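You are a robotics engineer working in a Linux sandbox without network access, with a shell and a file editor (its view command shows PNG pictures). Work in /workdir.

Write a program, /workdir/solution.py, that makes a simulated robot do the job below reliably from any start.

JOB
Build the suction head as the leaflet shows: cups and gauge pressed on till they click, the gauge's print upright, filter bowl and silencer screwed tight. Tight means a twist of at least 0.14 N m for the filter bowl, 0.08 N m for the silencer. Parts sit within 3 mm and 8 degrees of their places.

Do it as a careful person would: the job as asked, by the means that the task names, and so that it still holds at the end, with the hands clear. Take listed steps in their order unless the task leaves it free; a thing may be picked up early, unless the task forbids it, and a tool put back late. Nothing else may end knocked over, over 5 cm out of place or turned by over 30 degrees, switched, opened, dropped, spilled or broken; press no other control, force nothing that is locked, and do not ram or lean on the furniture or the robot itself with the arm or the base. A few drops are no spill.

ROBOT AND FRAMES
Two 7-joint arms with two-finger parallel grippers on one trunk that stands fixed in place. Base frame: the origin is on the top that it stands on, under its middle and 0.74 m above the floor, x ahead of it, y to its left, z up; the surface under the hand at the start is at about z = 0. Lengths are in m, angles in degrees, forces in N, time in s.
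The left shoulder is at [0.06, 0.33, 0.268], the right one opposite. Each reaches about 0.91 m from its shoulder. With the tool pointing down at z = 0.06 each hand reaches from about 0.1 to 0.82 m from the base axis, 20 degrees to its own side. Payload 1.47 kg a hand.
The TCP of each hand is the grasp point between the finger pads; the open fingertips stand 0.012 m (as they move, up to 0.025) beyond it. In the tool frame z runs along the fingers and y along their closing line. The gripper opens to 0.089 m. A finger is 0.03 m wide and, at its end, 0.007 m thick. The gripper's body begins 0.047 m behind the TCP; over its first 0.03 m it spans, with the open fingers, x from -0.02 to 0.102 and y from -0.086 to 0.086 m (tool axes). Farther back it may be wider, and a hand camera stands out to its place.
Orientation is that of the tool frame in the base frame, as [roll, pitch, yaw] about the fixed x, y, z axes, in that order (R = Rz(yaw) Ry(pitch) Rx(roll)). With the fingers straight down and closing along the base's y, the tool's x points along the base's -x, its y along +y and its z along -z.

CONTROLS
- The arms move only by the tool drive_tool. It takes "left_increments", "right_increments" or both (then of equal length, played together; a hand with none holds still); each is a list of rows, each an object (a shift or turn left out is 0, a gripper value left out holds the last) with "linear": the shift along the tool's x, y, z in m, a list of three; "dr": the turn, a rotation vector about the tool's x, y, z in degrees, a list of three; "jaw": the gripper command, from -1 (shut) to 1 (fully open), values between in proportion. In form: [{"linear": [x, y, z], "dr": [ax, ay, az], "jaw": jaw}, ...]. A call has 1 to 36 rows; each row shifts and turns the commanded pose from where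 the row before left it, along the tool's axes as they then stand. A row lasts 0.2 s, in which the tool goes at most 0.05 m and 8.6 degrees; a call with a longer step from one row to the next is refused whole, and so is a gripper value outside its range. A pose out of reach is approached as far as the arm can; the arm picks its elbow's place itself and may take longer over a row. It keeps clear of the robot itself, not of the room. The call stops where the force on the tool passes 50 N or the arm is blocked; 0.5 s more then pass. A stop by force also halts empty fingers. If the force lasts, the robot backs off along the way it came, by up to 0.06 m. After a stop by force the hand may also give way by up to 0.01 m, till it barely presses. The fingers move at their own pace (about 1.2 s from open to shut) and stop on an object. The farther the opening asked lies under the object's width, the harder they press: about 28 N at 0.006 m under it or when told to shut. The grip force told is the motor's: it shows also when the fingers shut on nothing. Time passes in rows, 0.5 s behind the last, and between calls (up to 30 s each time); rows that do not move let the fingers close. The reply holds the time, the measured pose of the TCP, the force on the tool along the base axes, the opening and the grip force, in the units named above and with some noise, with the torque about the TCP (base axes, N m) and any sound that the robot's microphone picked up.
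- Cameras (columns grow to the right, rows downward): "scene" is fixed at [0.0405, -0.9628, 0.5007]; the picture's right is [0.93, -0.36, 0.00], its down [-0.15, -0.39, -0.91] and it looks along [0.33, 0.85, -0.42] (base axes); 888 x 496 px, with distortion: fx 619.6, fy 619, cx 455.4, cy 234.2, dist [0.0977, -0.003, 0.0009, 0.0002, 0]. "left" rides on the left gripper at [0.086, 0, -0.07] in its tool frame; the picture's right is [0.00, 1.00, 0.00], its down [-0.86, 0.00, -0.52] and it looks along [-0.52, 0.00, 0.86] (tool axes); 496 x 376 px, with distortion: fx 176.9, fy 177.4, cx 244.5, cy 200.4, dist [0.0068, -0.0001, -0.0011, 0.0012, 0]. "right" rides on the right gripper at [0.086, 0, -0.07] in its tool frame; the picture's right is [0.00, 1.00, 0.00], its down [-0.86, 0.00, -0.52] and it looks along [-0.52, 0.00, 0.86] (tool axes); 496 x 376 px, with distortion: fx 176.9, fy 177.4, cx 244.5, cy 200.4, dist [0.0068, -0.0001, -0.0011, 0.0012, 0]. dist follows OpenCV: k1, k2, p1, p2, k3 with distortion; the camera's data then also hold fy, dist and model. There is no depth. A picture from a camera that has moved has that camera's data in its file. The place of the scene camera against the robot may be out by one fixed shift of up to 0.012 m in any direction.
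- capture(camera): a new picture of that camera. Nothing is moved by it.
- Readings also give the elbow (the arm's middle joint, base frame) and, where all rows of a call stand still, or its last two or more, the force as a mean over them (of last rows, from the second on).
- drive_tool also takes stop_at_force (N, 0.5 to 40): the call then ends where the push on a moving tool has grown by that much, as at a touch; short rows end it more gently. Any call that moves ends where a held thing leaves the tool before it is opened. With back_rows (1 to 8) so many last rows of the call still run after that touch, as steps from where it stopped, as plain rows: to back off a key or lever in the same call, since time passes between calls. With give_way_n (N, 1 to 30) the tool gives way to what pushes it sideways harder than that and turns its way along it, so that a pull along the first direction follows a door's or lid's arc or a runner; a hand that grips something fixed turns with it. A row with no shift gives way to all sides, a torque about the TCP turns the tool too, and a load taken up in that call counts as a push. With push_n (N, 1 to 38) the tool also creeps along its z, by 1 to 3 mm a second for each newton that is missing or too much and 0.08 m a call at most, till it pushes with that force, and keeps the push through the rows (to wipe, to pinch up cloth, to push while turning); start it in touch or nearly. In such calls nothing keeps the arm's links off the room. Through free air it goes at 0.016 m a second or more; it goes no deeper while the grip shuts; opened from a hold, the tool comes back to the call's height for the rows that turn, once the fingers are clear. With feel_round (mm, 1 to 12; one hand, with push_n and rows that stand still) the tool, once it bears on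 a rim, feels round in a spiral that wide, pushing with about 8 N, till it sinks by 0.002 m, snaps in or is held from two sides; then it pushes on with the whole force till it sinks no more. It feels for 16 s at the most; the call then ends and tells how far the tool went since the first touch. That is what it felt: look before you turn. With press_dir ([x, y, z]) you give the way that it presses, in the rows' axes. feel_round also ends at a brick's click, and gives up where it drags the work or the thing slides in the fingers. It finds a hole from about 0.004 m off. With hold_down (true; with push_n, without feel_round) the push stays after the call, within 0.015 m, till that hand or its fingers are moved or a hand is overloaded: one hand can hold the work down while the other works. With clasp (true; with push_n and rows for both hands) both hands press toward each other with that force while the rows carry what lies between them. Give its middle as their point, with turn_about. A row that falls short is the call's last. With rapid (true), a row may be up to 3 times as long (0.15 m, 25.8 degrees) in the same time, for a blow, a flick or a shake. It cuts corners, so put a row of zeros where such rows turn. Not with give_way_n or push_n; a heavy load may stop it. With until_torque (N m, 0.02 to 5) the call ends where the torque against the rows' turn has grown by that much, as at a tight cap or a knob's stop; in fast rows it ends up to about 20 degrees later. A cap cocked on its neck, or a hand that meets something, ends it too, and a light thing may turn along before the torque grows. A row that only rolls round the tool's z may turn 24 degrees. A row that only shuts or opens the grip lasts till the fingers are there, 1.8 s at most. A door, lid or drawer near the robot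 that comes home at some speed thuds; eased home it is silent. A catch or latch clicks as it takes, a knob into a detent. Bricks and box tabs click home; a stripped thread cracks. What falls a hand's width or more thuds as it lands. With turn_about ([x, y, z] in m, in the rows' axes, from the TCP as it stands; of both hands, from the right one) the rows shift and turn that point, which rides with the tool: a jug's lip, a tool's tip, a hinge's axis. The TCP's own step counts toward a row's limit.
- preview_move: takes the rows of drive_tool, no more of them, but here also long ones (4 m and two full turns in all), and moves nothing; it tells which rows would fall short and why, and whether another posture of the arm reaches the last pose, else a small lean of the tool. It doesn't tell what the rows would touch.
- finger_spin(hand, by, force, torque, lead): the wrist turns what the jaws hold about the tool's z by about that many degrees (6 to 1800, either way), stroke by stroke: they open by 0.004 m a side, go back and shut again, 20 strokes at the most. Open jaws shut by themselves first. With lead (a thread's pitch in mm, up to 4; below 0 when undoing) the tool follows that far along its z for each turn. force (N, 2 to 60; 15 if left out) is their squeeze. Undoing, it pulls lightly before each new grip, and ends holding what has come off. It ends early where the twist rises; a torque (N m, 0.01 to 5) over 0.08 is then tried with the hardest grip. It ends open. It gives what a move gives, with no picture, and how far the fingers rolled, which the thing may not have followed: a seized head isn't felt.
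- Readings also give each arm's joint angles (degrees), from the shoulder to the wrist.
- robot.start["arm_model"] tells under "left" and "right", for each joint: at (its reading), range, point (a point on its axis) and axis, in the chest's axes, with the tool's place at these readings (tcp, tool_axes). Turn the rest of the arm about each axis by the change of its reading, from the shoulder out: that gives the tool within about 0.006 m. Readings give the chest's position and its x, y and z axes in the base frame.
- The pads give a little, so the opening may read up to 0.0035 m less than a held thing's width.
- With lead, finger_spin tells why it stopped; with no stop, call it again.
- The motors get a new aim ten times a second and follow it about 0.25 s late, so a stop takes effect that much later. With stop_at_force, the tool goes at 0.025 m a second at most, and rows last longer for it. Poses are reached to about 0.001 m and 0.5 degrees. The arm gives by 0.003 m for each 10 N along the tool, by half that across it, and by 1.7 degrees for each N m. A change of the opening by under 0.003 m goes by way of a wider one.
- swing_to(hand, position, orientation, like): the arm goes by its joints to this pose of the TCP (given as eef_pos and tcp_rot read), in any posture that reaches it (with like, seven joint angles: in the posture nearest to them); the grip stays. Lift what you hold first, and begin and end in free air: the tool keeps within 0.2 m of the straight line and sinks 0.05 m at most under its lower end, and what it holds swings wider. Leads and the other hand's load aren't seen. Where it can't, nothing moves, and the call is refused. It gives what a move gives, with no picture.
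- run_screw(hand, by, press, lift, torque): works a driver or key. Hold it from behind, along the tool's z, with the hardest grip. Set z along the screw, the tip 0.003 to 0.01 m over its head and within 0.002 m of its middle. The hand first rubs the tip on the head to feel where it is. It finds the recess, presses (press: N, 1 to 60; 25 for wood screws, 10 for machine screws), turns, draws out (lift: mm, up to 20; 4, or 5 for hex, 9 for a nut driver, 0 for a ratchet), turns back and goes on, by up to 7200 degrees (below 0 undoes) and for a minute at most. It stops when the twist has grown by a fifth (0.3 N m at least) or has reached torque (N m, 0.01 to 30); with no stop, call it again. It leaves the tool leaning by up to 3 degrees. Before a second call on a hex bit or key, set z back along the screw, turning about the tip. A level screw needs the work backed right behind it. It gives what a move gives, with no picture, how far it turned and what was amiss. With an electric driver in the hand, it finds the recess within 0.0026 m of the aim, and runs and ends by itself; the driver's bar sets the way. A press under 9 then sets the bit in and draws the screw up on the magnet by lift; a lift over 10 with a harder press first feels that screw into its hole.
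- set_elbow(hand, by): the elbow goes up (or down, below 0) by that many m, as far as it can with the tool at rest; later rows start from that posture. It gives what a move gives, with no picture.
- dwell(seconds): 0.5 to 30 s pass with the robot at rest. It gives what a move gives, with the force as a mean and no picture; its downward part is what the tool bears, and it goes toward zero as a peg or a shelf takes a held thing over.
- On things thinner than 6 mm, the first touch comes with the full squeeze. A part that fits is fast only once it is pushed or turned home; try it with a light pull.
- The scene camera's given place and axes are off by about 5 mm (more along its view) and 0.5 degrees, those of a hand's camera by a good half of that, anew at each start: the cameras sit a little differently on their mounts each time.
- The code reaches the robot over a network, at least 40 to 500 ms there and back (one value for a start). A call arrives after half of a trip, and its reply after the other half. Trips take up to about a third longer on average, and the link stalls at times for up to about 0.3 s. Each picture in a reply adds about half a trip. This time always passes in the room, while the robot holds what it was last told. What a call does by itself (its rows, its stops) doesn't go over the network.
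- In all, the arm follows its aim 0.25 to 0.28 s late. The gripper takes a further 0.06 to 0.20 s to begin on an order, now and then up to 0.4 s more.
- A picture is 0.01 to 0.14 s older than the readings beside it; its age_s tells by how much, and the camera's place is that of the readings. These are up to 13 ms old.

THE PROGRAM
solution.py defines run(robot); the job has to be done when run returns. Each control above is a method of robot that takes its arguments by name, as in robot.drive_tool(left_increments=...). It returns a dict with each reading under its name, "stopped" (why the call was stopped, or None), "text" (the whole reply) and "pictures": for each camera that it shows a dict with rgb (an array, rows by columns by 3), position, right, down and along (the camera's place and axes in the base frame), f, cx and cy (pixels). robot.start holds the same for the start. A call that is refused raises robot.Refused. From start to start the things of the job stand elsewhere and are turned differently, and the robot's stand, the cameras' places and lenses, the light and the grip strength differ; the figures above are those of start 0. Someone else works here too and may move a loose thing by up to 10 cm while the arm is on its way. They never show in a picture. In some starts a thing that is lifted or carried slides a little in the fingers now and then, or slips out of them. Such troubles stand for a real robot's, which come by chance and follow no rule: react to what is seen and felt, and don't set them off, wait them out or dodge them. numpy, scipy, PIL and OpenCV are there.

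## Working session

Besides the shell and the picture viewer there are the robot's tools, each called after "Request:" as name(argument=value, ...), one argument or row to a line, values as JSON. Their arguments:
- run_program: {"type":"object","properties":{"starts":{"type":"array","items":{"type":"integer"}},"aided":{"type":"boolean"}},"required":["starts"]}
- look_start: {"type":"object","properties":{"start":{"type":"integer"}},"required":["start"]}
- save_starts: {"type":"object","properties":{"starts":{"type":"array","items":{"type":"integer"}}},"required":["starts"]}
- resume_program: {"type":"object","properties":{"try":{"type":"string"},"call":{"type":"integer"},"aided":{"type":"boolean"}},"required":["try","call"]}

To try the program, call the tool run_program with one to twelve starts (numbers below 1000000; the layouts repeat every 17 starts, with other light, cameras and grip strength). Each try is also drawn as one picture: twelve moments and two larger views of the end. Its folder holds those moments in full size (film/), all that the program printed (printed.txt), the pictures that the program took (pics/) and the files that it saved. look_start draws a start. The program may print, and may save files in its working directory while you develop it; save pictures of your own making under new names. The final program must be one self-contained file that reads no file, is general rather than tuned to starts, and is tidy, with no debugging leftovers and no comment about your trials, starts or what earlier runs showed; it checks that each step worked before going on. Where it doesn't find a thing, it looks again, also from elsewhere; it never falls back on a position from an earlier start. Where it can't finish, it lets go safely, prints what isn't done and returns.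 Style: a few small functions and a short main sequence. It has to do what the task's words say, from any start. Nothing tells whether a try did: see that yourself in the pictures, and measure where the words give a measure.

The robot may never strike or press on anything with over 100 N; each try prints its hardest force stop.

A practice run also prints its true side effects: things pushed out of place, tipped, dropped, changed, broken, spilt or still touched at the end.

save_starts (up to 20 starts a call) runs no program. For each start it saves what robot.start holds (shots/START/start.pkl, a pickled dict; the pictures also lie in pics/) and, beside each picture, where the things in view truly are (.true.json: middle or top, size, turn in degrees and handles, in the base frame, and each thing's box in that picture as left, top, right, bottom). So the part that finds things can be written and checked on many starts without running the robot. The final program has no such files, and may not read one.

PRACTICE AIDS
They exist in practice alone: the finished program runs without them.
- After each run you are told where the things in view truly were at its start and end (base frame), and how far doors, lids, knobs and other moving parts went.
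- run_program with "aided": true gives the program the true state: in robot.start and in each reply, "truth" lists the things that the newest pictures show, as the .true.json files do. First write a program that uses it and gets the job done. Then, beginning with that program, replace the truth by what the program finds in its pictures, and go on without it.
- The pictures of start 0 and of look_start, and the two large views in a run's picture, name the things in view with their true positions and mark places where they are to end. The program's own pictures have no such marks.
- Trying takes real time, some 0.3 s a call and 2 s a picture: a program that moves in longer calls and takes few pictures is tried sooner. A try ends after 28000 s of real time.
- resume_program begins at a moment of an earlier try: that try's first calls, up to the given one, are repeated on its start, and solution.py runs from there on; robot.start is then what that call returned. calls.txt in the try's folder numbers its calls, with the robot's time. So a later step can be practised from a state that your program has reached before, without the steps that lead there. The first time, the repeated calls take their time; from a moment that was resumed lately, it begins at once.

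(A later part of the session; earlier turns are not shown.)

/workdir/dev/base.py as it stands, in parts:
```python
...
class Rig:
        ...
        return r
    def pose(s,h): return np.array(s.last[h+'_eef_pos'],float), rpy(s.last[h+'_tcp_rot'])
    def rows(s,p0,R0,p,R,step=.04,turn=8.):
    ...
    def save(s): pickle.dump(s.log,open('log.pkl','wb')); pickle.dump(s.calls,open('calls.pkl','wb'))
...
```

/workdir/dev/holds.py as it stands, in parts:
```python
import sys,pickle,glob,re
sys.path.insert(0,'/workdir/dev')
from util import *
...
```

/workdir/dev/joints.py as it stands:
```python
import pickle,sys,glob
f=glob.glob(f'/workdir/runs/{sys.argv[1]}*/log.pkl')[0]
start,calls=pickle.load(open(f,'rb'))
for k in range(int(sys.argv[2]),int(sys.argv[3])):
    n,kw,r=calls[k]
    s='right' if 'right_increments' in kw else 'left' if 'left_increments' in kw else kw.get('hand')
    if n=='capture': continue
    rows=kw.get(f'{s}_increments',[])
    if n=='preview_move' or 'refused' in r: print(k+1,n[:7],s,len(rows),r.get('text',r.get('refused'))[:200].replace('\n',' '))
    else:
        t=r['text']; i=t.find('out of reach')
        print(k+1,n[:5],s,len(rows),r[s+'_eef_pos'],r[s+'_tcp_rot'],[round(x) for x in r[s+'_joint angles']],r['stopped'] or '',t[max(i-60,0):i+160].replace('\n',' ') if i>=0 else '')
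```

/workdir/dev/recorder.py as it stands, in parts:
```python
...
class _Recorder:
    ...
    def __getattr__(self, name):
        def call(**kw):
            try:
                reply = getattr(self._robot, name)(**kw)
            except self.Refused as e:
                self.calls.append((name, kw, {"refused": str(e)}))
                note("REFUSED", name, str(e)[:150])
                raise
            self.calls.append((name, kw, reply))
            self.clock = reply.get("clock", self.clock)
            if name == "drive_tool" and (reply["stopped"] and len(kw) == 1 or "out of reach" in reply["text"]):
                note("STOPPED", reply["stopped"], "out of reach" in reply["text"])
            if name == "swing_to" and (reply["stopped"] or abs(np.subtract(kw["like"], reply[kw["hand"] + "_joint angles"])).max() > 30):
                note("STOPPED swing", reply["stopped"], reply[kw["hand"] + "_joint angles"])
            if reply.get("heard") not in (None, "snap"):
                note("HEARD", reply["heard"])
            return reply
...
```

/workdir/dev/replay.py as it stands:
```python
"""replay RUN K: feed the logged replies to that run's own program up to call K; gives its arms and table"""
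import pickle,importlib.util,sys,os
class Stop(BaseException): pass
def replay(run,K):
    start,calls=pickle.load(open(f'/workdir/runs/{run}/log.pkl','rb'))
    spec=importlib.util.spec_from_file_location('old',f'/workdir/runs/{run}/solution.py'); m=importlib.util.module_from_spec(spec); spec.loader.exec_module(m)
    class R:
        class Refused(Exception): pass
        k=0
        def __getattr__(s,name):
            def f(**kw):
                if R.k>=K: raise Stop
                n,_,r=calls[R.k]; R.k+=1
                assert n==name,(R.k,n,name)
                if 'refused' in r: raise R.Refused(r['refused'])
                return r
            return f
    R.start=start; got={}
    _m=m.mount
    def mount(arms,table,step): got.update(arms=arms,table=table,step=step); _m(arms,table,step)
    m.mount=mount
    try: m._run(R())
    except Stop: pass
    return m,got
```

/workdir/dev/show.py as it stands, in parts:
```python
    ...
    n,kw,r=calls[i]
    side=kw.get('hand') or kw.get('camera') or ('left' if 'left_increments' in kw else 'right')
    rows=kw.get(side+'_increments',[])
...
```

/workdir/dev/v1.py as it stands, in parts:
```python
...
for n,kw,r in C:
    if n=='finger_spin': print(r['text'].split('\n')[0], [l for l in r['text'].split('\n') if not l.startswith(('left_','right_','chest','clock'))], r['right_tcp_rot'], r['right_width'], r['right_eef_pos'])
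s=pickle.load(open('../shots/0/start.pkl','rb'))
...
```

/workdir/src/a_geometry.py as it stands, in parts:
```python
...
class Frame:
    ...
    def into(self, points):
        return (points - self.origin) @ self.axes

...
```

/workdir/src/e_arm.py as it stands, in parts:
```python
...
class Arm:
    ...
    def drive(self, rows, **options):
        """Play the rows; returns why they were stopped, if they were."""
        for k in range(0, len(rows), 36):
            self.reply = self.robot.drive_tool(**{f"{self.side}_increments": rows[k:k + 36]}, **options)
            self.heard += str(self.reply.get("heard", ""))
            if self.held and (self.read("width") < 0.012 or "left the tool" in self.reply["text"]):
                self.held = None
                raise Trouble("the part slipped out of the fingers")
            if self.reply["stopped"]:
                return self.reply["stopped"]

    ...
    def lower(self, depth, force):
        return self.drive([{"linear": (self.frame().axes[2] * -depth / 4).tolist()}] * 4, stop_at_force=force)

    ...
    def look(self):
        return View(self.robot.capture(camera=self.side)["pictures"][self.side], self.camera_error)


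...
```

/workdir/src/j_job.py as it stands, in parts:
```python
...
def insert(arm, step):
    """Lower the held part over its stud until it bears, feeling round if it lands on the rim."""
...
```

Request:
run_program(
  starts=[4,13,1,5,9,10,11,15],
  aided=true,
)

```text
start 4: the program ran to its end; ended at 796 s after 497 calls; force stops 0; side effects: sh bowl on the floor; picture: runs/020_start4/film.png
truly, at the start (base frame, m): long spacer sleeve middle [0.07, 0.207, 0.019], turned 159.0 degrees; long spacer sleeve middle [0.183, 0.065, 0.019], turned 179.0 degrees; short spacer sleeve middle [0.163, 0.186, 0.012], turned -50.0 degrees; short spacer sleeve middle [0.058, 0.123, 0.012], turned -109.0 degrees; long spacer sleeve middle [0.288, 0.269, 0.019], turned 97.0 degrees; long spacer sleeve middle [0.427, 0.057, 0.019], turned -120.0 degrees; filter element middle [0.282, -0.188, 0.017], turned -128.0 degrees; large suction cup middle [0.732, -0.246, 0.015], turned 52.0 degrees; large suction cup middle [0.431, -0.337, 0.015], turned -112.0 degrees; large suction cup middle [0.45, -0.435, 0.015], turned 179.0 degrees; large suction cup middle [0.652, -0.408, 0.015], turned -17.0 degrees; small suction cup middle [0.5, -0.277, 0.015], turned 49.0 degrees; small suction cup middle [0.648, -0.163, 0.015], turned -32.0 degrees; filter bowl middle [0.214, 0.123, 0.026], turned 72.0 degrees; silencer middle [0.445, -0.025, 0.023], turned 26.0 degrees; vacuum gauge middle [0.558, -0.137, 0.015], turned -27.0 degrees
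truly, at the end (base frame, m): long spacer sleeve middle [0.415, -0.054, 0.053], turned 151.0 degrees; long spacer sleeve middle [0.321, 0.041, 0.053], turned 146.0 degrees; short spacer sleeve middle [0.319, -0.056, 0.046], turned -57.0 degrees; short spacer sleeve middle [0.367, -0.007, 0.046], turned -169.0 degrees; long spacer sleeve middle [0.365, -0.104, 0.053], turned 79.0 degrees; long spacer sleeve middle [0.27, -0.009, 0.053], turned -124.0 degrees; filter element middle [0.459, -0.108, 0.061], turned -102.0 degrees; large suction cup middle [0.415, -0.054, 0.087], turned 143.0 degrees; large suction cup middle [0.366, -0.104, 0.087], turned 36.0 degrees; large suction cup middle [0.32, 0.04, 0.087], turned -171.0 degrees; large suction cup middle [0.271, -0.009, 0.087], turned -13.0 degrees; small suction cup middle [0.368, -0.007, 0.073], turned 152.0 degrees; small suction cup middle [0.318, -0.057, 0.073], turned -2.0 degrees; silencer middle [0.445, -0.025, 0.023], turned 26.0 degrees; vacuum gauge middle [0.558, -0.137, 0.015], turned -27.0 degrees; leaflet middle [0.541, 0.137, 0.133], turned -46.0 degrees
Stopped: no filter bowl is to be seen. Not mounted: filter bowl, silencer, gauge

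start 13: the program ran to its end; ended at 1224 s after 553 calls; force stops 0; side effects: none; picture: runs/020_start13/film.png
truly, at the start (base frame, m): long spacer sleeve middle [0.321, 0.526, 0.019], turned 43.0 degrees; long spacer sleeve middle [0.347, 0.265, 0.019], turned -81.0 degrees; short spacer sleeve middle [0.41, 0.39, 0.012], turned -167.0 degrees; short spacer sleeve middle [0.213, 0.404, 0.012], turned 146.0 degrees; long spacer sleeve middle [0.224, 0.139, 0.019], turned -14.0 degrees; filter element middle [0.418, 0.044, 0.017], turned -56.0 degrees; large suction cup middle [0.299, -0.231, 0.015], turned 70.0 degrees; large suction cup middle [0.356, -0.1, 0.015], turned -147.0 degrees; large suction cup middle [0.053, -0.085, 0.015], turned -170.0 degrees; large suction cup middle [0.465, -0.284, 0.015], turned -8.0 degrees; small suction cup middle [0.191, 0.078, 0.015], turned -103.0 degrees; small suction cup middle [0.432, -0.38, 0.015], turned 92.0 degrees; filter bowl middle [0.281, 0.376, 0.026], turned -13.0 degrees; silencer middle [0.277, -0.132, 0.023], turned 1.0 degrees; vacuum gauge middle [0.402, -0.219, 0.015], turned -15.0 degrees; leaflet middle [0.566, 0.071, 0.133], turned -92.0 degrees
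truly, at the end (base frame, m): long spacer sleeve middle [0.284, 0.202, 0.053], turned -25.0 degrees; long spacer sleeve middle [0.355, 0.202, 0.053], turned -108.0 degrees; short spacer sleeve middle [0.355, 0.135, 0.046], turned 103.0 degrees; short spacer sleeve middle [0.285, 0.136, 0.046], turned 33.0 degrees; long spacer sleeve middle [0.285, 0.069, 0.053], turned 56.0 degrees; long spacer sleeve middle [0.355, 0.068, 0.053], turned -56.0 degrees; filter element middle [0.348, -0.001, 0.061], turned -37.0 degrees; large suction cup middle [0.355, 0.202, 0.087], turned 138.0 degrees; large suction cup middle [0.285, 0.202, 0.087], turned -73.0 degrees; large suction cup middle [0.285, 0.068, 0.087], turned 1.0 degrees; large suction cup middle [0.355, 0.068, 0.087], turned 69.0 degrees; small suction cup middle [0.285, 0.135, 0.073], turned -139.0 degrees; small suction cup middle [0.355, 0.135, 0.073], turned -113.0 degrees; filter bowl middle [0.348, -0.002, 0.061], turned 60.0 degrees; silencer middle [0.288, -0.048, 0.057], turned 138.0 degrees; vacuum gauge middle [0.285, 0.01, 0.049], turned -89.0 degrees
The suction head is built.

start 1: the program ran to its end; ended at 1305 s after 781 calls; force stops 0; side effects: sh cup5 on the floor; picture: runs/020_start1/film.png
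truly, at the start (base frame, m): long spacer sleeve middle [0.321, 0.472, 0.019], turned -87.0 degrees; long spacer sleeve middle [0.522, 0.005, 0.019], turned 177.0 degrees; short spacer sleeve middle [0.165, 0.425, 0.012], turned 158.0 degrees; short spacer sleeve middle [0.197, -0.022, 0.012], turned 4.0 degrees; long spacer sleeve middle [0.406, 0.426, 0.019], turned 159.0 degrees; long spacer sleeve middle [0.223, 0.142, 0.019], turned 132.0 degrees; filter element middle [0.487, 0.083, 0.017], turned 135.0 degrees; large suction cup middle [0.518, -0.256, 0.015], turned -118.0 degrees; large suction cup middle [0.204, -0.091, 0.015], turned 89.0 degrees; large suction cup middle [0.477, -0.131, 0.015], turned 93.0 degrees; large suction cup middle [0.197, -0.44, 0.015], turned -178.0 degrees; small suction cup middle [0.406, -0.275, 0.015], turned 136.0 degrees; small suction cup middle [0.454, -0.4, 0.015], turned -19.0 degrees; filter bowl middle [0.331, 0.226, 0.026], turned -179.0 degrees; silencer middle [0.455, 0.007, 0.023], turned 14.0 degrees; vacuum gauge middle [0.383, -0.436, 0.015], turned -160.0 degrees
truly, at the end (base frame, m): long spacer sleeve middle [0.335, 0.152, 0.053], turned 123.0 degrees; long spacer sleeve middle [0.335, 0.018, 0.053], turned 132.0 degrees; short spacer sleeve middle [0.335, 0.085, 0.046], turned 171.0 degrees; short spacer sleeve middle [0.405, 0.085, 0.046], turned 12.0 degrees; long spacer sleeve middle [0.405, 0.018, 0.053], turned 71.0 degrees; long spacer sleeve middle [0.405, 0.152, 0.053], turned -168.0 degrees; filter element middle [0.487, 0.083, 0.017], turned 135.0 degrees; large suction cup middle [0.335, 0.152, 0.087], turned -52.0 degrees; large suction cup middle [0.405, 0.152, 0.087], turned 147.0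 degrees; small suction cup middle [0.335, 0.085, 0.073], turned -102.0 degrees; small suction cup middle [0.405, 0.085, 0.073], turned 41.0 degrees; filter bowl middle [0.331, 0.226, 0.026], turned -179.0 degrees; silencer middle [0.455, 0.007, 0.023], turned 14.0 degrees; round die middle [0.145, -0.925, 0.017], turned -81.0 degrees
Stopped: no large cup is to be seen. Not mounted: large cup, filter element, filter bowl, silencer, gauge

start 5: the program ran to its end; ended at 1167 s after 559 calls; force stops 0; side effects: none; picture: runs/020_start5/film.png
truly, at the start (base frame, m): long spacer sleeve middle [0.43, 0.177, 0.019], turned 69.0 degrees; long spacer sleeve middle [0.349, 0.344, 0.019], turned -37.0 degrees; short spacer sleeve middle [0.275, 0.278, 0.012], turned -148.0 degrees; short spacer sleeve middle [0.153, 0.092, 0.012], turned 50.0 degrees; long spacer sleeve middle [0.219, 0.269, 0.019], turned -88.0 degrees; long spacer sleeve middle [0.358, 0.221, 0.019], turned -26.0 degrees; filter element middle [0.122, 0.214, 0.017], turned -5.0 degrees; large suction cup middle [0.072, 0.114, 0.015], turned -31.0 degrees; large suction cup middle [0.103, -0.144, 0.015], turned 82.0 degrees; large suction cup middle [0.385, 0.09, 0.015], turned 104.0 degrees; large suction cup middle [0.269, -0.285, 0.015], turned 99.0 degrees; small suction cup middle [0.242, -0.128, 0.015], turned -27.0 degrees; small suction cup middle [0.396, -0.021, 0.015], turned -93.0 degrees; filter bowl middle [0.105, 0.42, 0.026], turned -142.0 degrees; silencer middle [0.152, -0.192, 0.023], turned 73.0 degrees; vacuum gauge middle [0.443, -0.236, 0.015], turned -89.0 degrees
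truly, at the end (base frame, m): 
The suction head is built.

start 9: the program ran to its end; ended at 1072 s after 559 calls; force stops 0; side effects: none; picture: runs/020_start9/film.png
truly, at the start (base frame, m): long spacer sleeve middle [0.268, 0.209, 0.019], turned 161.0 degrees; long spacer sleeve middle [0.276, 0.417, 0.019], turned 160.0 degrees; short spacer sleeve middle [0.475, 0.359, 0.012], turned 146.0 degrees; short spacer sleeve middle [0.266, 0.046, 0.012], turned 23.0 degrees; long spacer sleeve middle [0.338, 0.376, 0.019], turned 87.0 degrees; long spacer sleeve middle [0.266, 0.317, 0.019], turned 115.0 degrees; filter element middle [0.477, 0.074, 0.017], turned -3.0 degrees; large suction cup middle [0.17, 0.105, 0.015], turned 130.0 degrees; large suction cup middle [0.383, -0.291, 0.015], turned -170.0 degrees; large suction cup middle [0.106, -0.146, 0.015], turned 54.0 degrees; large suction cup middle [0.417, -0.211, 0.015], turned 77.0 degrees; small suction cup middle [0.512, -0.052, 0.015], turned 163.0 degrees; small suction cup middle [0.498, -0.182, 0.015], turned 45.0 degrees; filter bowl middle [0.606, 0.341, 0.026], turned 165.0 degrees; silencer middle [0.268, -0.206, 0.023], turned -42.0 degrees; vacuum gauge middle [0.425, -0.132, 0.015], turned -93.0 degrees
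truly, at the end (base frame, m): long spacer sleeve middle [0.405, 0.118, 0.053], turned 149.0 degrees; long spacer sleeve middle [0.335, 0.252, 0.053], turned 149.0 degrees; short spacer sleeve middle [0.405, 0.185, 0.046], turned 104.0 degrees; short spacer sleeve middle [0.335, 0.185, 0.046], turned 18.0 degrees; long spacer sleeve middle [0.335, 0.118, 0.053], turned 17.0 degrees; long spacer sleeve middle [0.405, 0.252, 0.053], turned 130.0 degrees; filter element middle [0.399, 0.048, 0.061], turned 17.0 degrees; large suction cup middle [0.405, 0.252, 0.087], turned -110.0 degrees; large suction cup middle [0.335, 0.118, 0.087], turned -58.0 degrees; large suction cup middle [0.335, 0.252, 0.087], turned 93.0 degrees; large suction cup middle [0.405, 0.118, 0.087], turned 147.0 degrees; small suction cup middle [0.405, 0.185, 0.073], turned 146.0 degrees; small suction cup middle [0.335, 0.185, 0.073], turned 82.0 degrees; filter bowl middle [0.398, 0.048, 0.061], turned -11.0 degrees; silencer middle [0.338, 0.002, 0.057], turned 9.0 degrees; vacuum gauge middle [0.335, 0.06, 0.049], turned -89.0 degrees
The suction head is built.

start 10: the program ran to its end; ended at 1135 s after 662 calls; force stops 0; side effects: none; picture: runs/020_start10/film.png
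truly, at the start (base frame, m): long spacer sleeve middle [0.252, 0.107, 0.019], turned -140.0 degrees; long spacer sleeve middle [0.26, -0.117, 0.019], turned 50.0 degrees; short spacer sleeve middle [0.235, 0.023, 0.012], turned 156.0 degrees; short spacer sleeve middle [0.113, 0.124, 0.012], turned 75.0 degrees; long spacer sleeve middle [0.333, 0.181, 0.019], turned -49.0 degrees; long spacer sleeve middle [0.307, 0.285, 0.019], turned -71.0 degrees; filter element middle [0.18, 0.164, 0.017], turned 176.0 degrees; large suction cup middle [0.176, -0.253, 0.015], turned -91.0 degrees; large suction cup middle [0.453, -0.113, 0.015], turned -19.0 degrees; large suction cup middle [0.451, -0.239, 0.015], turned -88.0 degrees; large suction cup middle [0.504, -0.18, 0.015], turned 91.0 degrees; small suction cup middle [0.508, -0.398, 0.015], turned 147.0 degrees; small suction cup middle [0.363, -0.264, 0.015], turned -2.0 degrees; filter bowl middle [0.396, 0.14, 0.026], turned -41.0 degrees; silencer middle [0.47, -0.549, 0.023], turned -133.0 degrees; vacuum gauge middle [0.288, -0.235, 0.015], turned -8.0 degrees
truly, at the end (base frame, m): long spacer sleeve middle [0.334, 0.052, 0.053], turned -171.0 degrees; long spacer sleeve middle [0.405, 0.052, 0.053], turned 48.0 degrees; short spacer sleeve middle [0.405, -0.015, 0.046], turned 163.0 degrees; short spacer sleeve middle [0.335, -0.015, 0.046], turned 10.0 degrees; long spacer sleeve middle [0.405, -0.081, 0.053], turned -25.0 degrees; long spacer sleeve middle [0.335, -0.082, 0.053], turned -137.0 degrees; filter element middle [0.398, -0.152, 0.061], turned 65.0 degrees; large suction cup middle [0.405, 0.052, 0.087], turned -105.0 degrees; large suction cup middle [0.405, -0.082, 0.087], turned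 -13.0 degrees; large suction cup middle [0.335, 0.052, 0.087], turned -3.0 degrees; large suction cup middle [0.335, -0.082, 0.087], turned 115.0 degrees; small suction cup middle [0.335, -0.015, 0.073], turned -95.0 degrees; small suction cup middle [0.405, -0.015, 0.073], turned -3.0 degrees; filter bowl middle [0.393, 0.021, 0.102], turned -20.0 degrees; silencer middle [0.47, -0.549, 0.023], turned -133.0 degrees; vacuum gauge middle [0.288, -0.235, 0.015], turned -8.0 degrees
Stopped: no filter bowl is to be seen. Not mounted: filter bowl, silencer, gauge

start 11: the program ran to its end; ended at 1089 s after 577 calls; force stops 0; side effects: none; picture: runs/020_start11/film.png
truly, at the start (base frame, m): long spacer sleeve middle [0.344, 0.097, 0.019], turned -103.0 degrees; long spacer sleeve middle [0.362, 0.408, 0.019], turned 21.0 degrees; short spacer sleeve middle [0.181, 0.279, 0.012], turned 164.0 degrees; short spacer sleeve middle [0.572, 0.303, 0.012], turned -24.0 degrees; long spacer sleeve middle [0.514, 0.05, 0.019], turned -95.0 degrees; long spacer sleeve middle [0.155, 0.081, 0.019], turned 26.0 degrees; filter element middle [0.185, 0.154, 0.017], turned 43.0 degrees; large suction cup middle [0.43, -0.278, 0.015], turned 146.0 degrees; large suction cup middle [0.202, -0.305, 0.015], turned -172.0 degrees; large suction cup middle [0.504, -0.034, 0.015], turned -5.0 degrees; large suction cup middle [0.481, -0.401, 0.015], turned -156.0 degrees; small suction cup middle [0.507, -0.476, 0.015], turned -53.0 degrees; small suction cup middle [0.23, -0.167, 0.015], turned -154.0 degrees; filter bowl middle [0.41, 0.259, 0.026], turned -86.0 degrees; silencer middle [0.446, -0.033, 0.023], turned -120.0 degrees; vacuum gauge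 middle [0.508, -0.168, 0.015], turned 167.0 degrees
truly, at the end (base frame, m): long spacer sleeve middle [0.335, 0.052, 0.053], turned -138.0 degrees; long spacer sleeve middle [0.405, 0.052, 0.053], turned 26.0 degrees; short spacer sleeve middle [0.405, -0.015, 0.046], turned -152.0 degrees; short spacer sleeve middle [0.335, -0.014, 0.046], turned -86.0 degrees; long spacer sleeve middle [0.335, -0.082, 0.053], turned -119.0 degrees; long spacer sleeve middle [0.405, -0.081, 0.053], turned -80.0 degrees; filter element middle [0.398, -0.152, 0.061], turned -64.0 degrees; large suction cup middle [0.405, 0.052, 0.087], turned 171.0 degrees; large suction cup middle [0.335, 0.052, 0.087], turned 85.0 degrees; large suction cup middle [0.335, -0.082, 0.087], turned 32.0 degrees; large suction cup middle [0.405, -0.082, 0.087], turned -66.0 degrees; small suction cup middle [0.335, -0.015, 0.073], turned 30.0 degrees; small suction cup middle [0.405, -0.015, 0.073], turned -43.0 degrees; filter bowl middle [0.398, -0.152, 0.061], turned 43.0 degrees; silencer middle [0.338, -0.198, 0.057], turned -102.0 degrees; vacuum gauge middle [0.335, -0.14, 0.049], turned -90.0 degrees
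The suction head is built.

start 15: the program ran to its end; ended at 798 s after 433 calls; force stops 0; side effects: none; picture: runs/020_start15/film.png
truly, at the start (base frame, m): long spacer sleeve middle [0.332, 0.438, 0.019], turned 38.0 degrees; long spacer sleeve middle [0.43, 0.235, 0.019], turned 120.0 degrees; short spacer sleeve middle [0.43, 0.331, 0.012], turned -109.0 degrees; short spacer sleeve middle [0.246, 0.353, 0.012], turned -62.0 degrees; long spacer sleeve middle [0.3, 0.079, 0.019], turned 97.0 degrees; long spacer sleeve middle [0.192, 0.308, 0.019], turned 176.0 degrees; filter element middle [0.315, 0.276, 0.017], turned -66.0 degrees; large suction cup middle [0.492, -0.108, 0.015], turned -128.0 degrees; large suction cup middle [0.259, -0.048, 0.015], turned 160.0 degrees; large suction cup middle [0.417, -0.274, 0.015], turned -20.0 degrees; large suction cup middle [0.171, -0.105, 0.015], turned -135.0 degrees; small suction cup middle [0.344, -0.199, 0.015], turned -20.0 degrees; small suction cup middle [0.265, -0.413, 0.015], turned 156.0 degrees; filter bowl middle [0.499, 0.329, 0.026], turned 38.0 degrees; silencer middle [0.53, -0.367, 0.023], turned 164.0 degrees; vacuum gauge middle [0.621, -0.299, 0.015], turned 38.0 degrees
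truly, at the end (base frame, m): long spacer sleeve middle [0.335, 0.152, 0.053], turned -57.0 degrees; long spacer sleeve middle [0.335, 0.018, 0.053], turned 86.0 degrees; short spacer sleeve middle [0.335, 0.085, 0.046], turned -105.0 degrees; short spacer sleeve middle [0.405, 0.085, 0.046], turned -49.0 degrees; long spacer sleeve middle [0.405, 0.018, 0.053], turned 98.0 degrees; long spacer sleeve middle [0.404, 0.152, 0.053], turned -92.0 degrees; filter element middle [0.399, -0.052, 0.061], turned -138.0 degrees; large suction cup middle [0.335, 0.018, 0.087], turned -73.0 degrees; large suction cup middle [0.335, 0.152, 0.087], turned -165.0 degrees; large suction cup middle [0.405, 0.018, 0.087], turned 17.0 degrees; large suction cup middle [0.405, 0.152, 0.087], turned -144.0 degrees; small suction cup middle [0.405, 0.085, 0.073], turned 52.0 degrees; small suction cup middle [0.335, 0.085, 0.073], turned -125.0 degrees; filter bowl middle [0.398, -0.052, 0.061], turned -129.0 degrees; silencer middle [0.338, -0.098, 0.057], turned -166.0 degrees; vacuum gauge middle [0.713, -0.304, 0.015], turned 110.0 degrees
Stopped: no hand can get at the part. Not mounted: gauge
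```

```bash
cd /workdir; python dev/brief.py 020 | sed -E 's/TIGHT \[.*([-0-9.]+, [-0-9.]+, [-0-9.]+)\]/TIGHT/' | cut -c1-330; grep -h -E "TIGHT|LOOSE" runs/020*/notes.txt | cut -c1-140
```

```text
020_start1 
  65 short sleeve: SLIP@77 search*5 lie90 regrasp@98 aside0/9 regrasp@117 aside0/0 
  174 long sleeve: LEFT@184 SLIP@184 
  232 small cup: LEFT@245 SLIP@245 search*2 search*2 
  279 large cup: SLIP@298 lie180 regrasp@306 SLIP@310 search*17 search*14 
  379 large cup: LEFT@424 search*3 search*17 
  447 large cup: lie71 regrasp@506 aside90/2 search*17 lie71 regrasp@573 aside0/2 search*16 search*42
020_start10 
  96 long sleeve: SLIP@108 search*8 
  219 large cup: regrasp@226 aside0/-0 
  296 filter element: SLIP@309 search*7 lie90 regrasp@335 aside90/0 lie90 regrasp@350 aside0/-1 LEFT@367 SLIP@367 search*9 lie90 regrasp@402 aside0/1 
  429 filter bowl: SLIP@441 search*26 lie90 CHANGED@527 search*41
020_start11 
  62 short sleeve: regrasp@70 aside0/-0 
  119 long sleeve: SLIP@132 lie90 regrasp@141 aside0/1 
  215 small cup: SLIP@227 lie80 regrasp@236 aside0/1 
  280 large cup: regrasp@288 aside0/3 SLIP@308 search*5 lie71 regrasp@328 aside90/1 
  355 large cup: lie71 regrasp@363 aside0/1 
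  422 filter element: MET@429 
  452 filter bowl: MET@458 SLIP@473 lie90 regrasp@481 aside90/-0 lie90 regrasp@497 aside0/1 TIGHT [0.22, 0.66] 
  528 silencer: TIGHT [0.31, 0.39]
020_start13 
  65 short sleeve: regrasp@75 aside0/-0 
  113 long sleeve: regrasp@120 aside0/0 SLIP@139 lie90 regrasp@147 aside0/1 
  226 small cup: SLIP@238 search*2 lie80 regrasp@250 aside0/2 
  293 large cup: SLIP@307 search*6 
  355 large cup: lie180 regrasp@362 aside90/-1 search*2 lie71 regrasp@380 aside0/1 
  433 filter bowl: TIGHT [0.57, 0.43] 
  460 silencer: SLIP@472 lie90 regrasp@480 aside0/-0 REACH@487 REACH@489 REACH@491 REACH@493 REACH@495 REACH@497 REACH@499 REACH@500 TIGHT
020_start15 
  59 short sleeve: SLIP@74 
  106 long sleeve: regrasp@113 aside0/-0 SLIP@133 
  148 long sleeve: CHANGED@152 
  302 filter element: SLIP@314 
  331 filter bowl: TIGHT [0.41, 0.37] 
  358 silencer: LOOSE [-0.02, 0.0, -0.01, 0.03, -0.03, 0.0, 0.05, 0.02, 0.01, 0.01, 0.01, 0.0, -0.02, -0.0 TIGHT 
  403 gauge: SLIP@415 lie180 lie180 NOHAND@416 lie180 lie180 NOHAND@417 lie180 lie180 NOHAND@418 lie180 lie180 NOHAND@419 lie180 lie180 NOHAND@420 lie180 lie180 NOHAND@421 lie180 lie180 NOHAND@422 lie180 lie180 NOHAND@423 lie180 lie180 NOHAND@424 lie180 lie180 NOHAND@425 lie180 lie180 NOHAND@426 lie180 lie180 NOHAND@427 lie180 l
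020_start4 
  57 short sleeve: SLIP@69 
  130 long sleeve: regrasp@139 aside0/-0 
  178 small cup: SLIP@190 lie80 REACH@196 REACH@197 REACH@198 REACH@199 REACH@200 MET@200 lie80 regrasp@210 aside0/2 
  250 large cup: SLIP@263 lie71 regrasp@271 aside0/0 
  358 filter bowl: SLIP@370 search*38
020_start5 
  102 long sleeve: regrasp@115 aside0/0 SLIP@137 lie90 regrasp@145 aside90/-0 lie90 regrasp@159 aside0/-0 
  231 small cup: SLIP@244 
  261 small cup: lie80 regrasp@269 aside180/1 lie80 regrasp@283 aside0/3 
  378 filter element: regrasp@385 aside0/-0 SLIP@404 
  420 filter bowl: regrasp@427 aside0/-0 SLIP@446 regrasp@454 aside0/-0 TIGHT [0.45, 0.38] 
  486 silencer: regrasp@493 aside0/-0 TIGHT [-0.01, 0.01, -0.03, 0.03, 0.03, 0.03, 0.04, 0.05, 0.1, 0.06, 0.09, 0.1, 0.09, 0.11,
020_start9 
  59 short sleeve: SLIP@71 lie90 CHANGED@76 search*9 
  126 short sleeve: lie90 lie90 MISS@134 lie90 regrasp@142 aside0/10 
  166 long sleeve: SLIP@179 
  297 large cup: REACH@299 
  368 filter bowl: TIGHT [0.55, 0.51] 
  394 silencer: SLIP@407 lie90 regrasp@416 aside90/-0 lie90 regrasp@430 aside0/1 TIGHT [0.19, 0.3] 
  459 gauge: SLIP@472 lie180 regrasp@481 aside90/1 search*11 lie90 regrasp@532 aside0/-1
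526 950s TIGHT [0.22, 0.66]
551 1052s TIGHT [0.31, 0.39]
458 990s TIGHT [0.57, 0.43]
528 1176s TIGHT [0.09, 0.08, 0.11, 0.15, 0.15]
356 610s TIGHT [0.41, 0.37]
395 726s LOOSE [-0.02, 0.0, -0.01, 0.03, -0.03, 0.0, 0.05, 0.02, 0.01, 0.01, 0.01, 0.0, -0.02, -0.02, 0.03]
401 753s TIGHT [0.14, 0.23, 0.2]
484 976s TIGHT [0.45, 0.38]
535 1120s TIGHT [-0.01, 0.01, -0.03, 0.03, 0.03, 0.03, 0.04, 0.05, 0.1, 0.06, 0.09, 0.1, 0.09, 0.11, 0.25]
392 711s TIGHT [0.55, 0.51]
457 887s TIGHT [0.19, 0.3]
```

```bash
cd /workdir; grep -v " search" runs/020_start1/notes.txt | awk '$1>=279 && $1<=450' | cut -c1-170; echo; grep -h spun runs/020*/notes.txt | cut -c1-130; ls -la runs/020_start{1,13,15,4}/log.pkl | cut -c25-
```

```text
279 488s STEP large cup [-122.0, 35.0, 72.0]
283 491s plan right [197.37, -439.95, 14.85] [0.0, 0.0, 1.0] 21.8 of [np.float64(46.6), np.float64(21.8)]
290 507s close large cup [197.26, -439.67, 0.0] [0.0, 0.0, 1.0] score 3.62 shift [-0.107, 0.278, 0.0]
293 513s grasp right [0.198, -0.447, 0.03, 276.327, 0.0] off [0.668, -0.275, 0.0] width 36.9 38.0
297 519s HEARD thud
298 520s DROPPED large cup
298 520s TROUBLE the part slipped out of the fingers
299 520s plan right [264.88, -417.48, 14.85] [0.0, 0.0, -1.0] 79.3 of [np.float64(84.3), np.float64(79.3)]
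303 526s close large cup [263.99, -417.29, 29.7] [0.0, 0.0, -1.0] score 3.05 shift [-0.89, 0.198, 0.0]
306 532s grasp right [0.266, -0.405, 0.032, 261.877, 27.0] off [0.155, 0.663, -0.177] width 32.2 38.0
306 532s TROUBLE the part can't be mounted as it is held
310 541s TROUBLE the part slipped out of the fingers
363 633s plan left [204.52, -92.37, 14.85] [0.0, 0.0, 1.0] 0.0 of [np.float64(0.0), np.float64(0.0)]
367 642s close large cup [204.2, -92.32, 0.0] [0.0, 0.0, 1.0] score 3.03 shift [-0.314, 0.053, 0.0]
370 647s grasp left [0.204, -0.092, 0.03, -26.111, 0.0] off [0.098, -0.182, 0.1] width 36.6 38.0
376 655s at 6.5  [0.3, 0.1, 0.3]
377 657s at 0.101 snap [-4.0, 0.4, 4.6]
377 657s at 0.101 snap [-4.0, 0.4, 4.6]
379 660s STEP large cup [-122.0, -35.0, 72.0]
424 727s STOPPED stopped in row 21 (right hand): the held thing left the tool; the commanded pose is now the measured one False
424 727s HEARD thud, thud
431 738s plan right [518.45, -256.32, 14.85] [0.0, 0.0, 1.0] 0.0 of [np.float64(34.3), np.float64(0.0)]
435 744s close large cup [518.47, -255.43, -0.0] [0.0, 0.0, 1.0] score 3.15 shift [0.021, 0.89, 0.0]
439 751s grasp right [0.518, -0.255, 0.03, 234.13, 0.0] off [-1.07, 0.33, 0.0] width 37.2 38.0
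445 760s at 0.007 snap [0.3, 1.5, -1.6]
445 760s at 0.007 snap [0.3, 1.5, -1.6]
445 760s at 0.007 snap [0.3, 1.5, -1.6]
447 762s STEP large cup [12.0, 35.0, 72.0]

522 944s spun 893.0 the twist at the wrist rose to the torque asked for None [0.7, 0.6, -6.1]
547 1047s spun 1057.0 the twist at the wrist rose to the torque asked for None [-7.5, -3.7, -4.6]
454 983s spun 895.0 the twist at the wrist rose to the torque asked for None [0.5, 0.2, -4.4]
521 1164s spun 1060.0 None None [0.7, -0.6, -5.1]
352 604s spun 893.0 the twist at the wrist rose to the torque asked for None [-0.7, -1.3, -5.6]
378 702s spun 1010.0 None None [-0.8, 1.5, -4.0]
396 747s spun 1021.0 the twist at the wrist rose to the torque asked for None [-1.4, 1.5, -5.1]
480 970s spun 911.0 the twist at the wrist rose to the torque asked for None [-0.3, 0.2, -7.0]
518 1091s spun 1040.0 None None [0.6, 0.8, -5.5]
388 705s spun 877.0 the twist at the wrist rose to the torque asked for None [0.2, 0.2, -5.6]
453 881s spun 1068.0 the twist at the wrist rose to the torque asked for None [1.2, 0.5, -5.8]
 107569433 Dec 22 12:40 runs/020_start1/log.pkl
  43464962 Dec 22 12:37 runs/020_start13/log.pkl
  37268791 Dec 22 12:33 runs/020_start15/log.pkl
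  51561780 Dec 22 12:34 runs/020_start4/log.pkl
```

```bash
cd /workdir; python dev/joints.py 020_start13 481 503 | cut -c1-330 | sed -E 's/ [0-9., -]+\] (left|right)_elbow.*as far as the arm can//' | cut -c1-230; python dev/joints.py 020_start4 191 201 | sed -E 's/ [0-9., -]+\] (left|right)_elbow.*as far as the arm can//' | cut -c1-230
```

```text
482 preview left 30 every row is in reach
483 drive left 36 [0.237, -0.1242, 0.1358] [180.0, -63.2, -68.6] [-19, -9, 90, 148, 176, 31, -167]  
484 drive left 2 [0.2389, -0.1256, 0.0613] [-179.4, -63.5, -69.2] [-37, -38, 115, 148, 176, 46, -140]  
485 drive left 4 [0.2376, -0.1264, 0.0416] [-179.6, -62.5, -68.7] [-1, -115, 120, 148, 175, 54, -56]  
486 drive left 1 [0.2376, -0.1263, 0.0416] [-179.6, -62.5, -68.7] [-1, -115, 120, 148, 175, 54, -56]  
487 drive left 5 [0.2279, -0.1031, 0.053] [-179.5, -62.6, -68.7] [6, -116, 123, 154, 175, 54, -52]: row 1 (row 1: joint 2, 5 at its end (1 is at the shoulder); short by 0.01 m and 1.0 degrees) right_eef_pos: [0.1
489 drive left 4 [0.2026, -0.041, 0.1025] [-179.6, -62.5, -68.7] [15, -97, 116, 169, 169, 51, -63]: row 3 (row 3: the arm would meet the robot's body; short by 0.029 m and 0.0 degrees) right_eef_pos: [0.1566, -0.
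490 preview left 24 left hand would fall short: row 1, 2, 3, 4, 5, 6, 7, 8, 9, 10, 11, 12, 13, 14, 15, 16, 17, 18, 19, 20, 21, 22, 23, 24 (row 1: the arm would meet the robot's body; short by 0.074 m and 2.0 degrees; ano
491 drive left 3 [0.2027, -0.0413, 0.1024] [-179.6, -62.5, -68.7] [15, -97, 116, 169, 169, 51, -63]: row 1 (row 1: the arm would meet the robot's body; short by 0.038 m and 0.0 degrees) right_eef_pos: [0.1566, -0.
492 preview left 27 left hand would fall short: row 1, 2, 3, 4, 5, 6, 7, 8, 9, 10, 11, 12, 13, 14, 15, 16, 17, 18, 19, 20, 21, 22, 23, 24, 25, 26, 27 (row 1: the arm would meet the robot's body; short by 0.074 m and 2.0 
493 drive left 3 [0.2027, -0.0413, 0.1024] [-179.6, -62.5, -68.7] [15, -97, 116, 169, 169, 51, -63]: row 1 (row 1: the arm would meet the robot's body; short by 0.037 m and 0.0 degrees) right_eef_pos: [0.1566, -0.
494 preview left 30 left hand would fall short: row 1, 2, 3, 4, 5, 6, 7, 8, 9, 10, 11, 12, 13, 14, 15, 16, 17, 18, 19, 20, 21, 22, 23, 24, 25, 26, 27, 28, 29, 30 (row 1: the arm would meet the robot's body; short by 0.07
495 drive left 3 [0.2027, -0.0413, 0.1024] [-179.6, -62.5, -68.7] [15, -97, 116, 169, 169, 51, -63]: row 1 (row 1: the arm would meet the robot's body; short by 0.037 m and 0.0 degrees) right_eef_pos: [0.1566, -0.
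496 preview left 30 left hand would fall short: row 1, 2, 3, 4, 5, 6, 7, 8, 9, 10, 11, 12, 13, 14, 15, 16, 17, 18, 19, 20, 21, 22, 23, 24, 25, 26, 27, 28, 29, 30 (row 1: the arm would meet the robot's body; short by 0.07
497 drive left 3 [0.2027, -0.0413, 0.1024] [-179.6, -62.5, -68.7] [15, -97, 116, 169, 169, 51, -63]: row 1 (row 1: the arm would meet the robot's body; short by 0.037 m and 0.0 degrees) right_eef_pos: [0.1566, -0.
498 preview left 21 left hand would fall short: row 1, 2, 3, 4, 5, 6, 7, 8, 9, 10, 11, 12, 13, 14, 15, 16, 17, 18, 19, 20, 21 (row 1: the arm would meet the robot's body; short by 0.074 m and 2.0 degrees; another posture
499 drive left 3 [0.2027, -0.0413, 0.1024] [-179.6, -62.5, -68.7] [15, -97, 116, 169, 169, 51, -63]: row 1 (row 1: the arm would meet the robot's body; short by 0.038 m and 0.0 degrees) right_eef_pos: [0.1566, -0.
500 drive left 20 [0.238, -0.1206, 0.1756] [179.9, -38.8, -76.5] [-22, -88, 75, 146, 112, 80, -67]: row 8 (row 8: the arm would meet the robot's body; short by 0.0 m and 4.0 degrees) right_eef_pos: [0.1565, -0.69
501 preview left 25 every row is in reach
502 drive left 36 [0.1591, 0.6977, 0.3491] [179.9, 0.0, 75.5] [-102, -20, 22, 116, 8, 83, -7]  
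503 drive left 1 [0.1592, 0.6973, 0.3489] [179.9, 0.0, 75.4] [-102, -21, 22, 116, 8, 83, -7]  
192 preview right 12 every row is in reach
193 drive right 10 [0.2719, -0.3182, 0.1024] [179.9, 15.0, -120.2] [-18, -56, 14, 181, 32, 54, 91]  
194 drive right 1 [0.2726, -0.3182, 0.1031] [180.0, 15.0, -120.1] [-18, -56, 14, 181, 32, 54, 91]  
196 drive right 1 [0.2726, -0.3182, 0.1032] [180.0, 15.0, -120.1] [-18, -56, 14, 181, 32, 54, 91]: row 1 (row 1: the arm would meet the robot's body; short by 0.04 m and 1.0 degrees) right joints allow a turn ab
197 drive right 1 [0.2726, -0.3182, 0.1032] [180.0, 15.0, -120.1] [-18, -56, 14, 181, 32, 54, 91]: row 1 (row 1: the arm would meet the robot's body; short by 0.039 m and 1.0 degrees) right joints allow a turn a
198 drive right 1 [0.2726, -0.3182, 0.1032] [180.0, 15.0, -120.1] [-18, -56, 14, 181, 32, 54, 91]: row 1 (row 1: the arm would meet the robot's body; short by 0.04 m and 1.0 degrees) right joints allow a turn ab
199 drive right 1 [0.2726, -0.3182, 0.1032] [180.0, 15.0, -120.1] [-18, -56, 14, 181, 32, 54, 91]: row 1 (row 1: the arm would meet the robot's body; short by 0.04 m and 1.0 degrees) right joints allow a turn ab
200 drive right 2 [0.2726, -0.3182, 0.1032] [180.0, 15.0, -120.1] [-18, -56, 14, 181, 32, 54, 91]: row 1 (row 1: the arm would meet the robot's body; short by 0.037 m and 0.0 degrees) right joints allow a turn a
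201 drive right 3 [0.2632, -0.3341, 0.1754] [-179.9, 15.0, -120.1] [-25, -66, 8, 172, 23, 73, 91]  
```

```bash
cd /workdir; cat > /tmp/t.py <<'E'
import sys; sys.path.insert(0,'/workdir/dev')
from replay import *
import numpy as np,glob
np.set_printoptions(suppress=True,linewidth=200)
s,calls=pickle.load(open('runs/020_start1/log.pkl','rb'))
for k in list(range(304,314))+[420,421,422,423]:
    n,kw,r=calls[k]
    if 'right_width' in r: print(k+1,n,r['right_eef_pos'],r['right_tcp_rot'],r['right_width'],r['right_grip_force'],r['stopped'],r.get('heard'))
from PIL import Image
ims=[calls[k][2]['pictures']['right']['rgb'] for k in range(310,420) if calls[k][0]=='capture' and calls[k][1]['camera']=='right'][:2]
Image.fromarray(np.hstack(ims)).save('view/p.png')
rows=[]
for f in glob.glob('runs/0[12]*/log.pkl'):
    if f<'runs/013': continue
    s,calls=pickle.load(open(f,'rb'))
    for n,kw,r in calls:
        if n=='drive_tool' and 'stop_at_force' in kw:
            side='left' if 'left_increments' in kw else 'right'
            p,o=r[side+'_eef_pos'],r[side+'_tcp_rot']
            if o[1]<-40:
                d=np.array(p[:2])-[.06,.33 if side=='left' else -.33]
                tw=(o[2]+180-np.degrees(np.arctan2(d[1],d[0])))%360
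                rows.append([abs(tw-180),np.hypot(*d)*100,o[1],*abs(np.array(r[side+'_joint angles'])[[1,2,4]]),r[side+'_joint angles'][5],abs(r[side+'_joint angles'][6]),r[side+'_elbow'][2]*100])
rows=np.array(sorted(rows)).round().astype(int); print('wound r lean q2 q3 q5 q6 q7 elbow',len(rows))
print(' | '.join(' '.join(map(str,x)) for x in rows))
m,g=replay('020_start15',416)
table=g['table']; arm=g['arms'][1]; part=[p for p in table.loose][0] if table.loose else None
print(table.leaflet.origin, table.leaflet.into(np.array([.713,-.304,0])))
E
python /tmp/t.py 2>&1 | tail -30
```

```text
305 drive_tool [0.2659, -0.4044, 0.0318] [179.8, 26.9, 81.9] 0.0501 0.0 None None
306 drive_tool [0.2659, -0.4043, 0.0319] [179.8, 26.9, 82.0] 0.0322 27.7 None None
307 drive_tool [0.2718, -0.3706, 0.176] [-179.7, 26.9, 82.1] 0.0322 28.2 None None
309 drive_tool [0.5032, -0.369, 0.0496] [179.9, -63.5, -4.9] 0.0307 0.0 None None
310 drive_tool [0.5039, -0.3707, 0.0546] [179.3, -63.9, -4.5] 0.0038 25.2 stopped in row 1 (right hand): the force on the tool changed by as much as was asked; the commanded pose now lies on the row's line, as far along as the tool got None
311 drive_tool [0.4368, -0.3625, 0.1731] [-179.3, -62.9, -5.6] 0.0021 23.9 None None
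314 drive_tool [0.4606, -0.3308, 0.1999] [179.8, -0.3, -0.1] 0.0021 24.1 None None
421 drive_tool [0.3825, 0.0262, 0.1992] [-179.9, 0.2, 48.1] 0.0019 23.7 None None
424 drive_tool [0.2182, -0.5002, 0.1987] [179.9, -0.5, 71.7] 0.0 21.7 stopped in row 21 (right hand): the held thing left the tool; the commanded pose is now the measured one thud, thud
wound r lean q2 q3 q5 q6 q7 elbow 42
0 49 -62 115 120 175 54 56 12 | 0 51 -65 61 39 0 -78 37 37 | 0 58 -63 38 45 174 40 148 47 | 0 48 -63 49 15 0 -80 12 43 | 0 49 -63 52 24 1 -78 21 41 | 1 48 -63 49 13 0 -80 11 42 | 1 45 -63 54 22 1 -86 20 40 | 1 50 -63 57 33 4 -79 30 39 | 1 45 -64 44 6 0 -85 4 44 | 1 54 -63 50 19 1 -70 16 42 | 30 38 -55 72 109 16 -34 104 34 | 30 38 -56 56 131 30 -36 63 40 | 31 38 -63 16 49 125 67 165 54 | 31 38 -56 70 116 2 -33 96 35 | 31 41 -63 15 26 128 62 168 54 | 31 40 -56 11 18 126 50 165 54 | 31 50 -63 24 2 128 53 166 51 | 31 38 -56 8 2 125 47 167 55 | 31 38 -63 68 134 35 -34 74 34 | 31 62 -63 47 44 134 64 138 44 | 31 39 -63 20 49 128 71 164 53 | 31 44 -63 26 57 129 72 155 52 | 31 38 -63 13 18 123 55 175 54 | 31 40 -63 16 166 124 56 175 54 | 31 38 -63 14 3 123 60 174 54 | 31 40 -63 38 63 135 86 154 48 | 31 38 -55 12 44 126 54 163 55 | 31 40 -63 74 126 20 -31 86 32 | 31 41 -45 53 108 17 -29 86 43 | 31 41 -63 90 111 22 -32 126 25 | 32 43 -63 17 4 126 55 171 53 | 32 40 -65 16 12 125 64 172 54 | 32 50 -63 26 20 128 59 160 51 | 32 37 -63 12 30 123 64 170 54 | 32 44 -63 74 122 15 -31 84 32 | 33 39 -63 16 163 121 55 176 53 | 55 22 -63 66 129 45 36 102 36 | 64 25 -45 26 83 45 27 142 53 | 65 20 -65 32 119 31 43 157 50 | 65 20 -63 11 13 56 62 175 54 | 69 68 -45 54 2 59 57 118 40 | 93 37 -63 32 18 45 70 155 49
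[0.552 0.04  0.   ] [0.33193124 0.18460404 0.        ]
```

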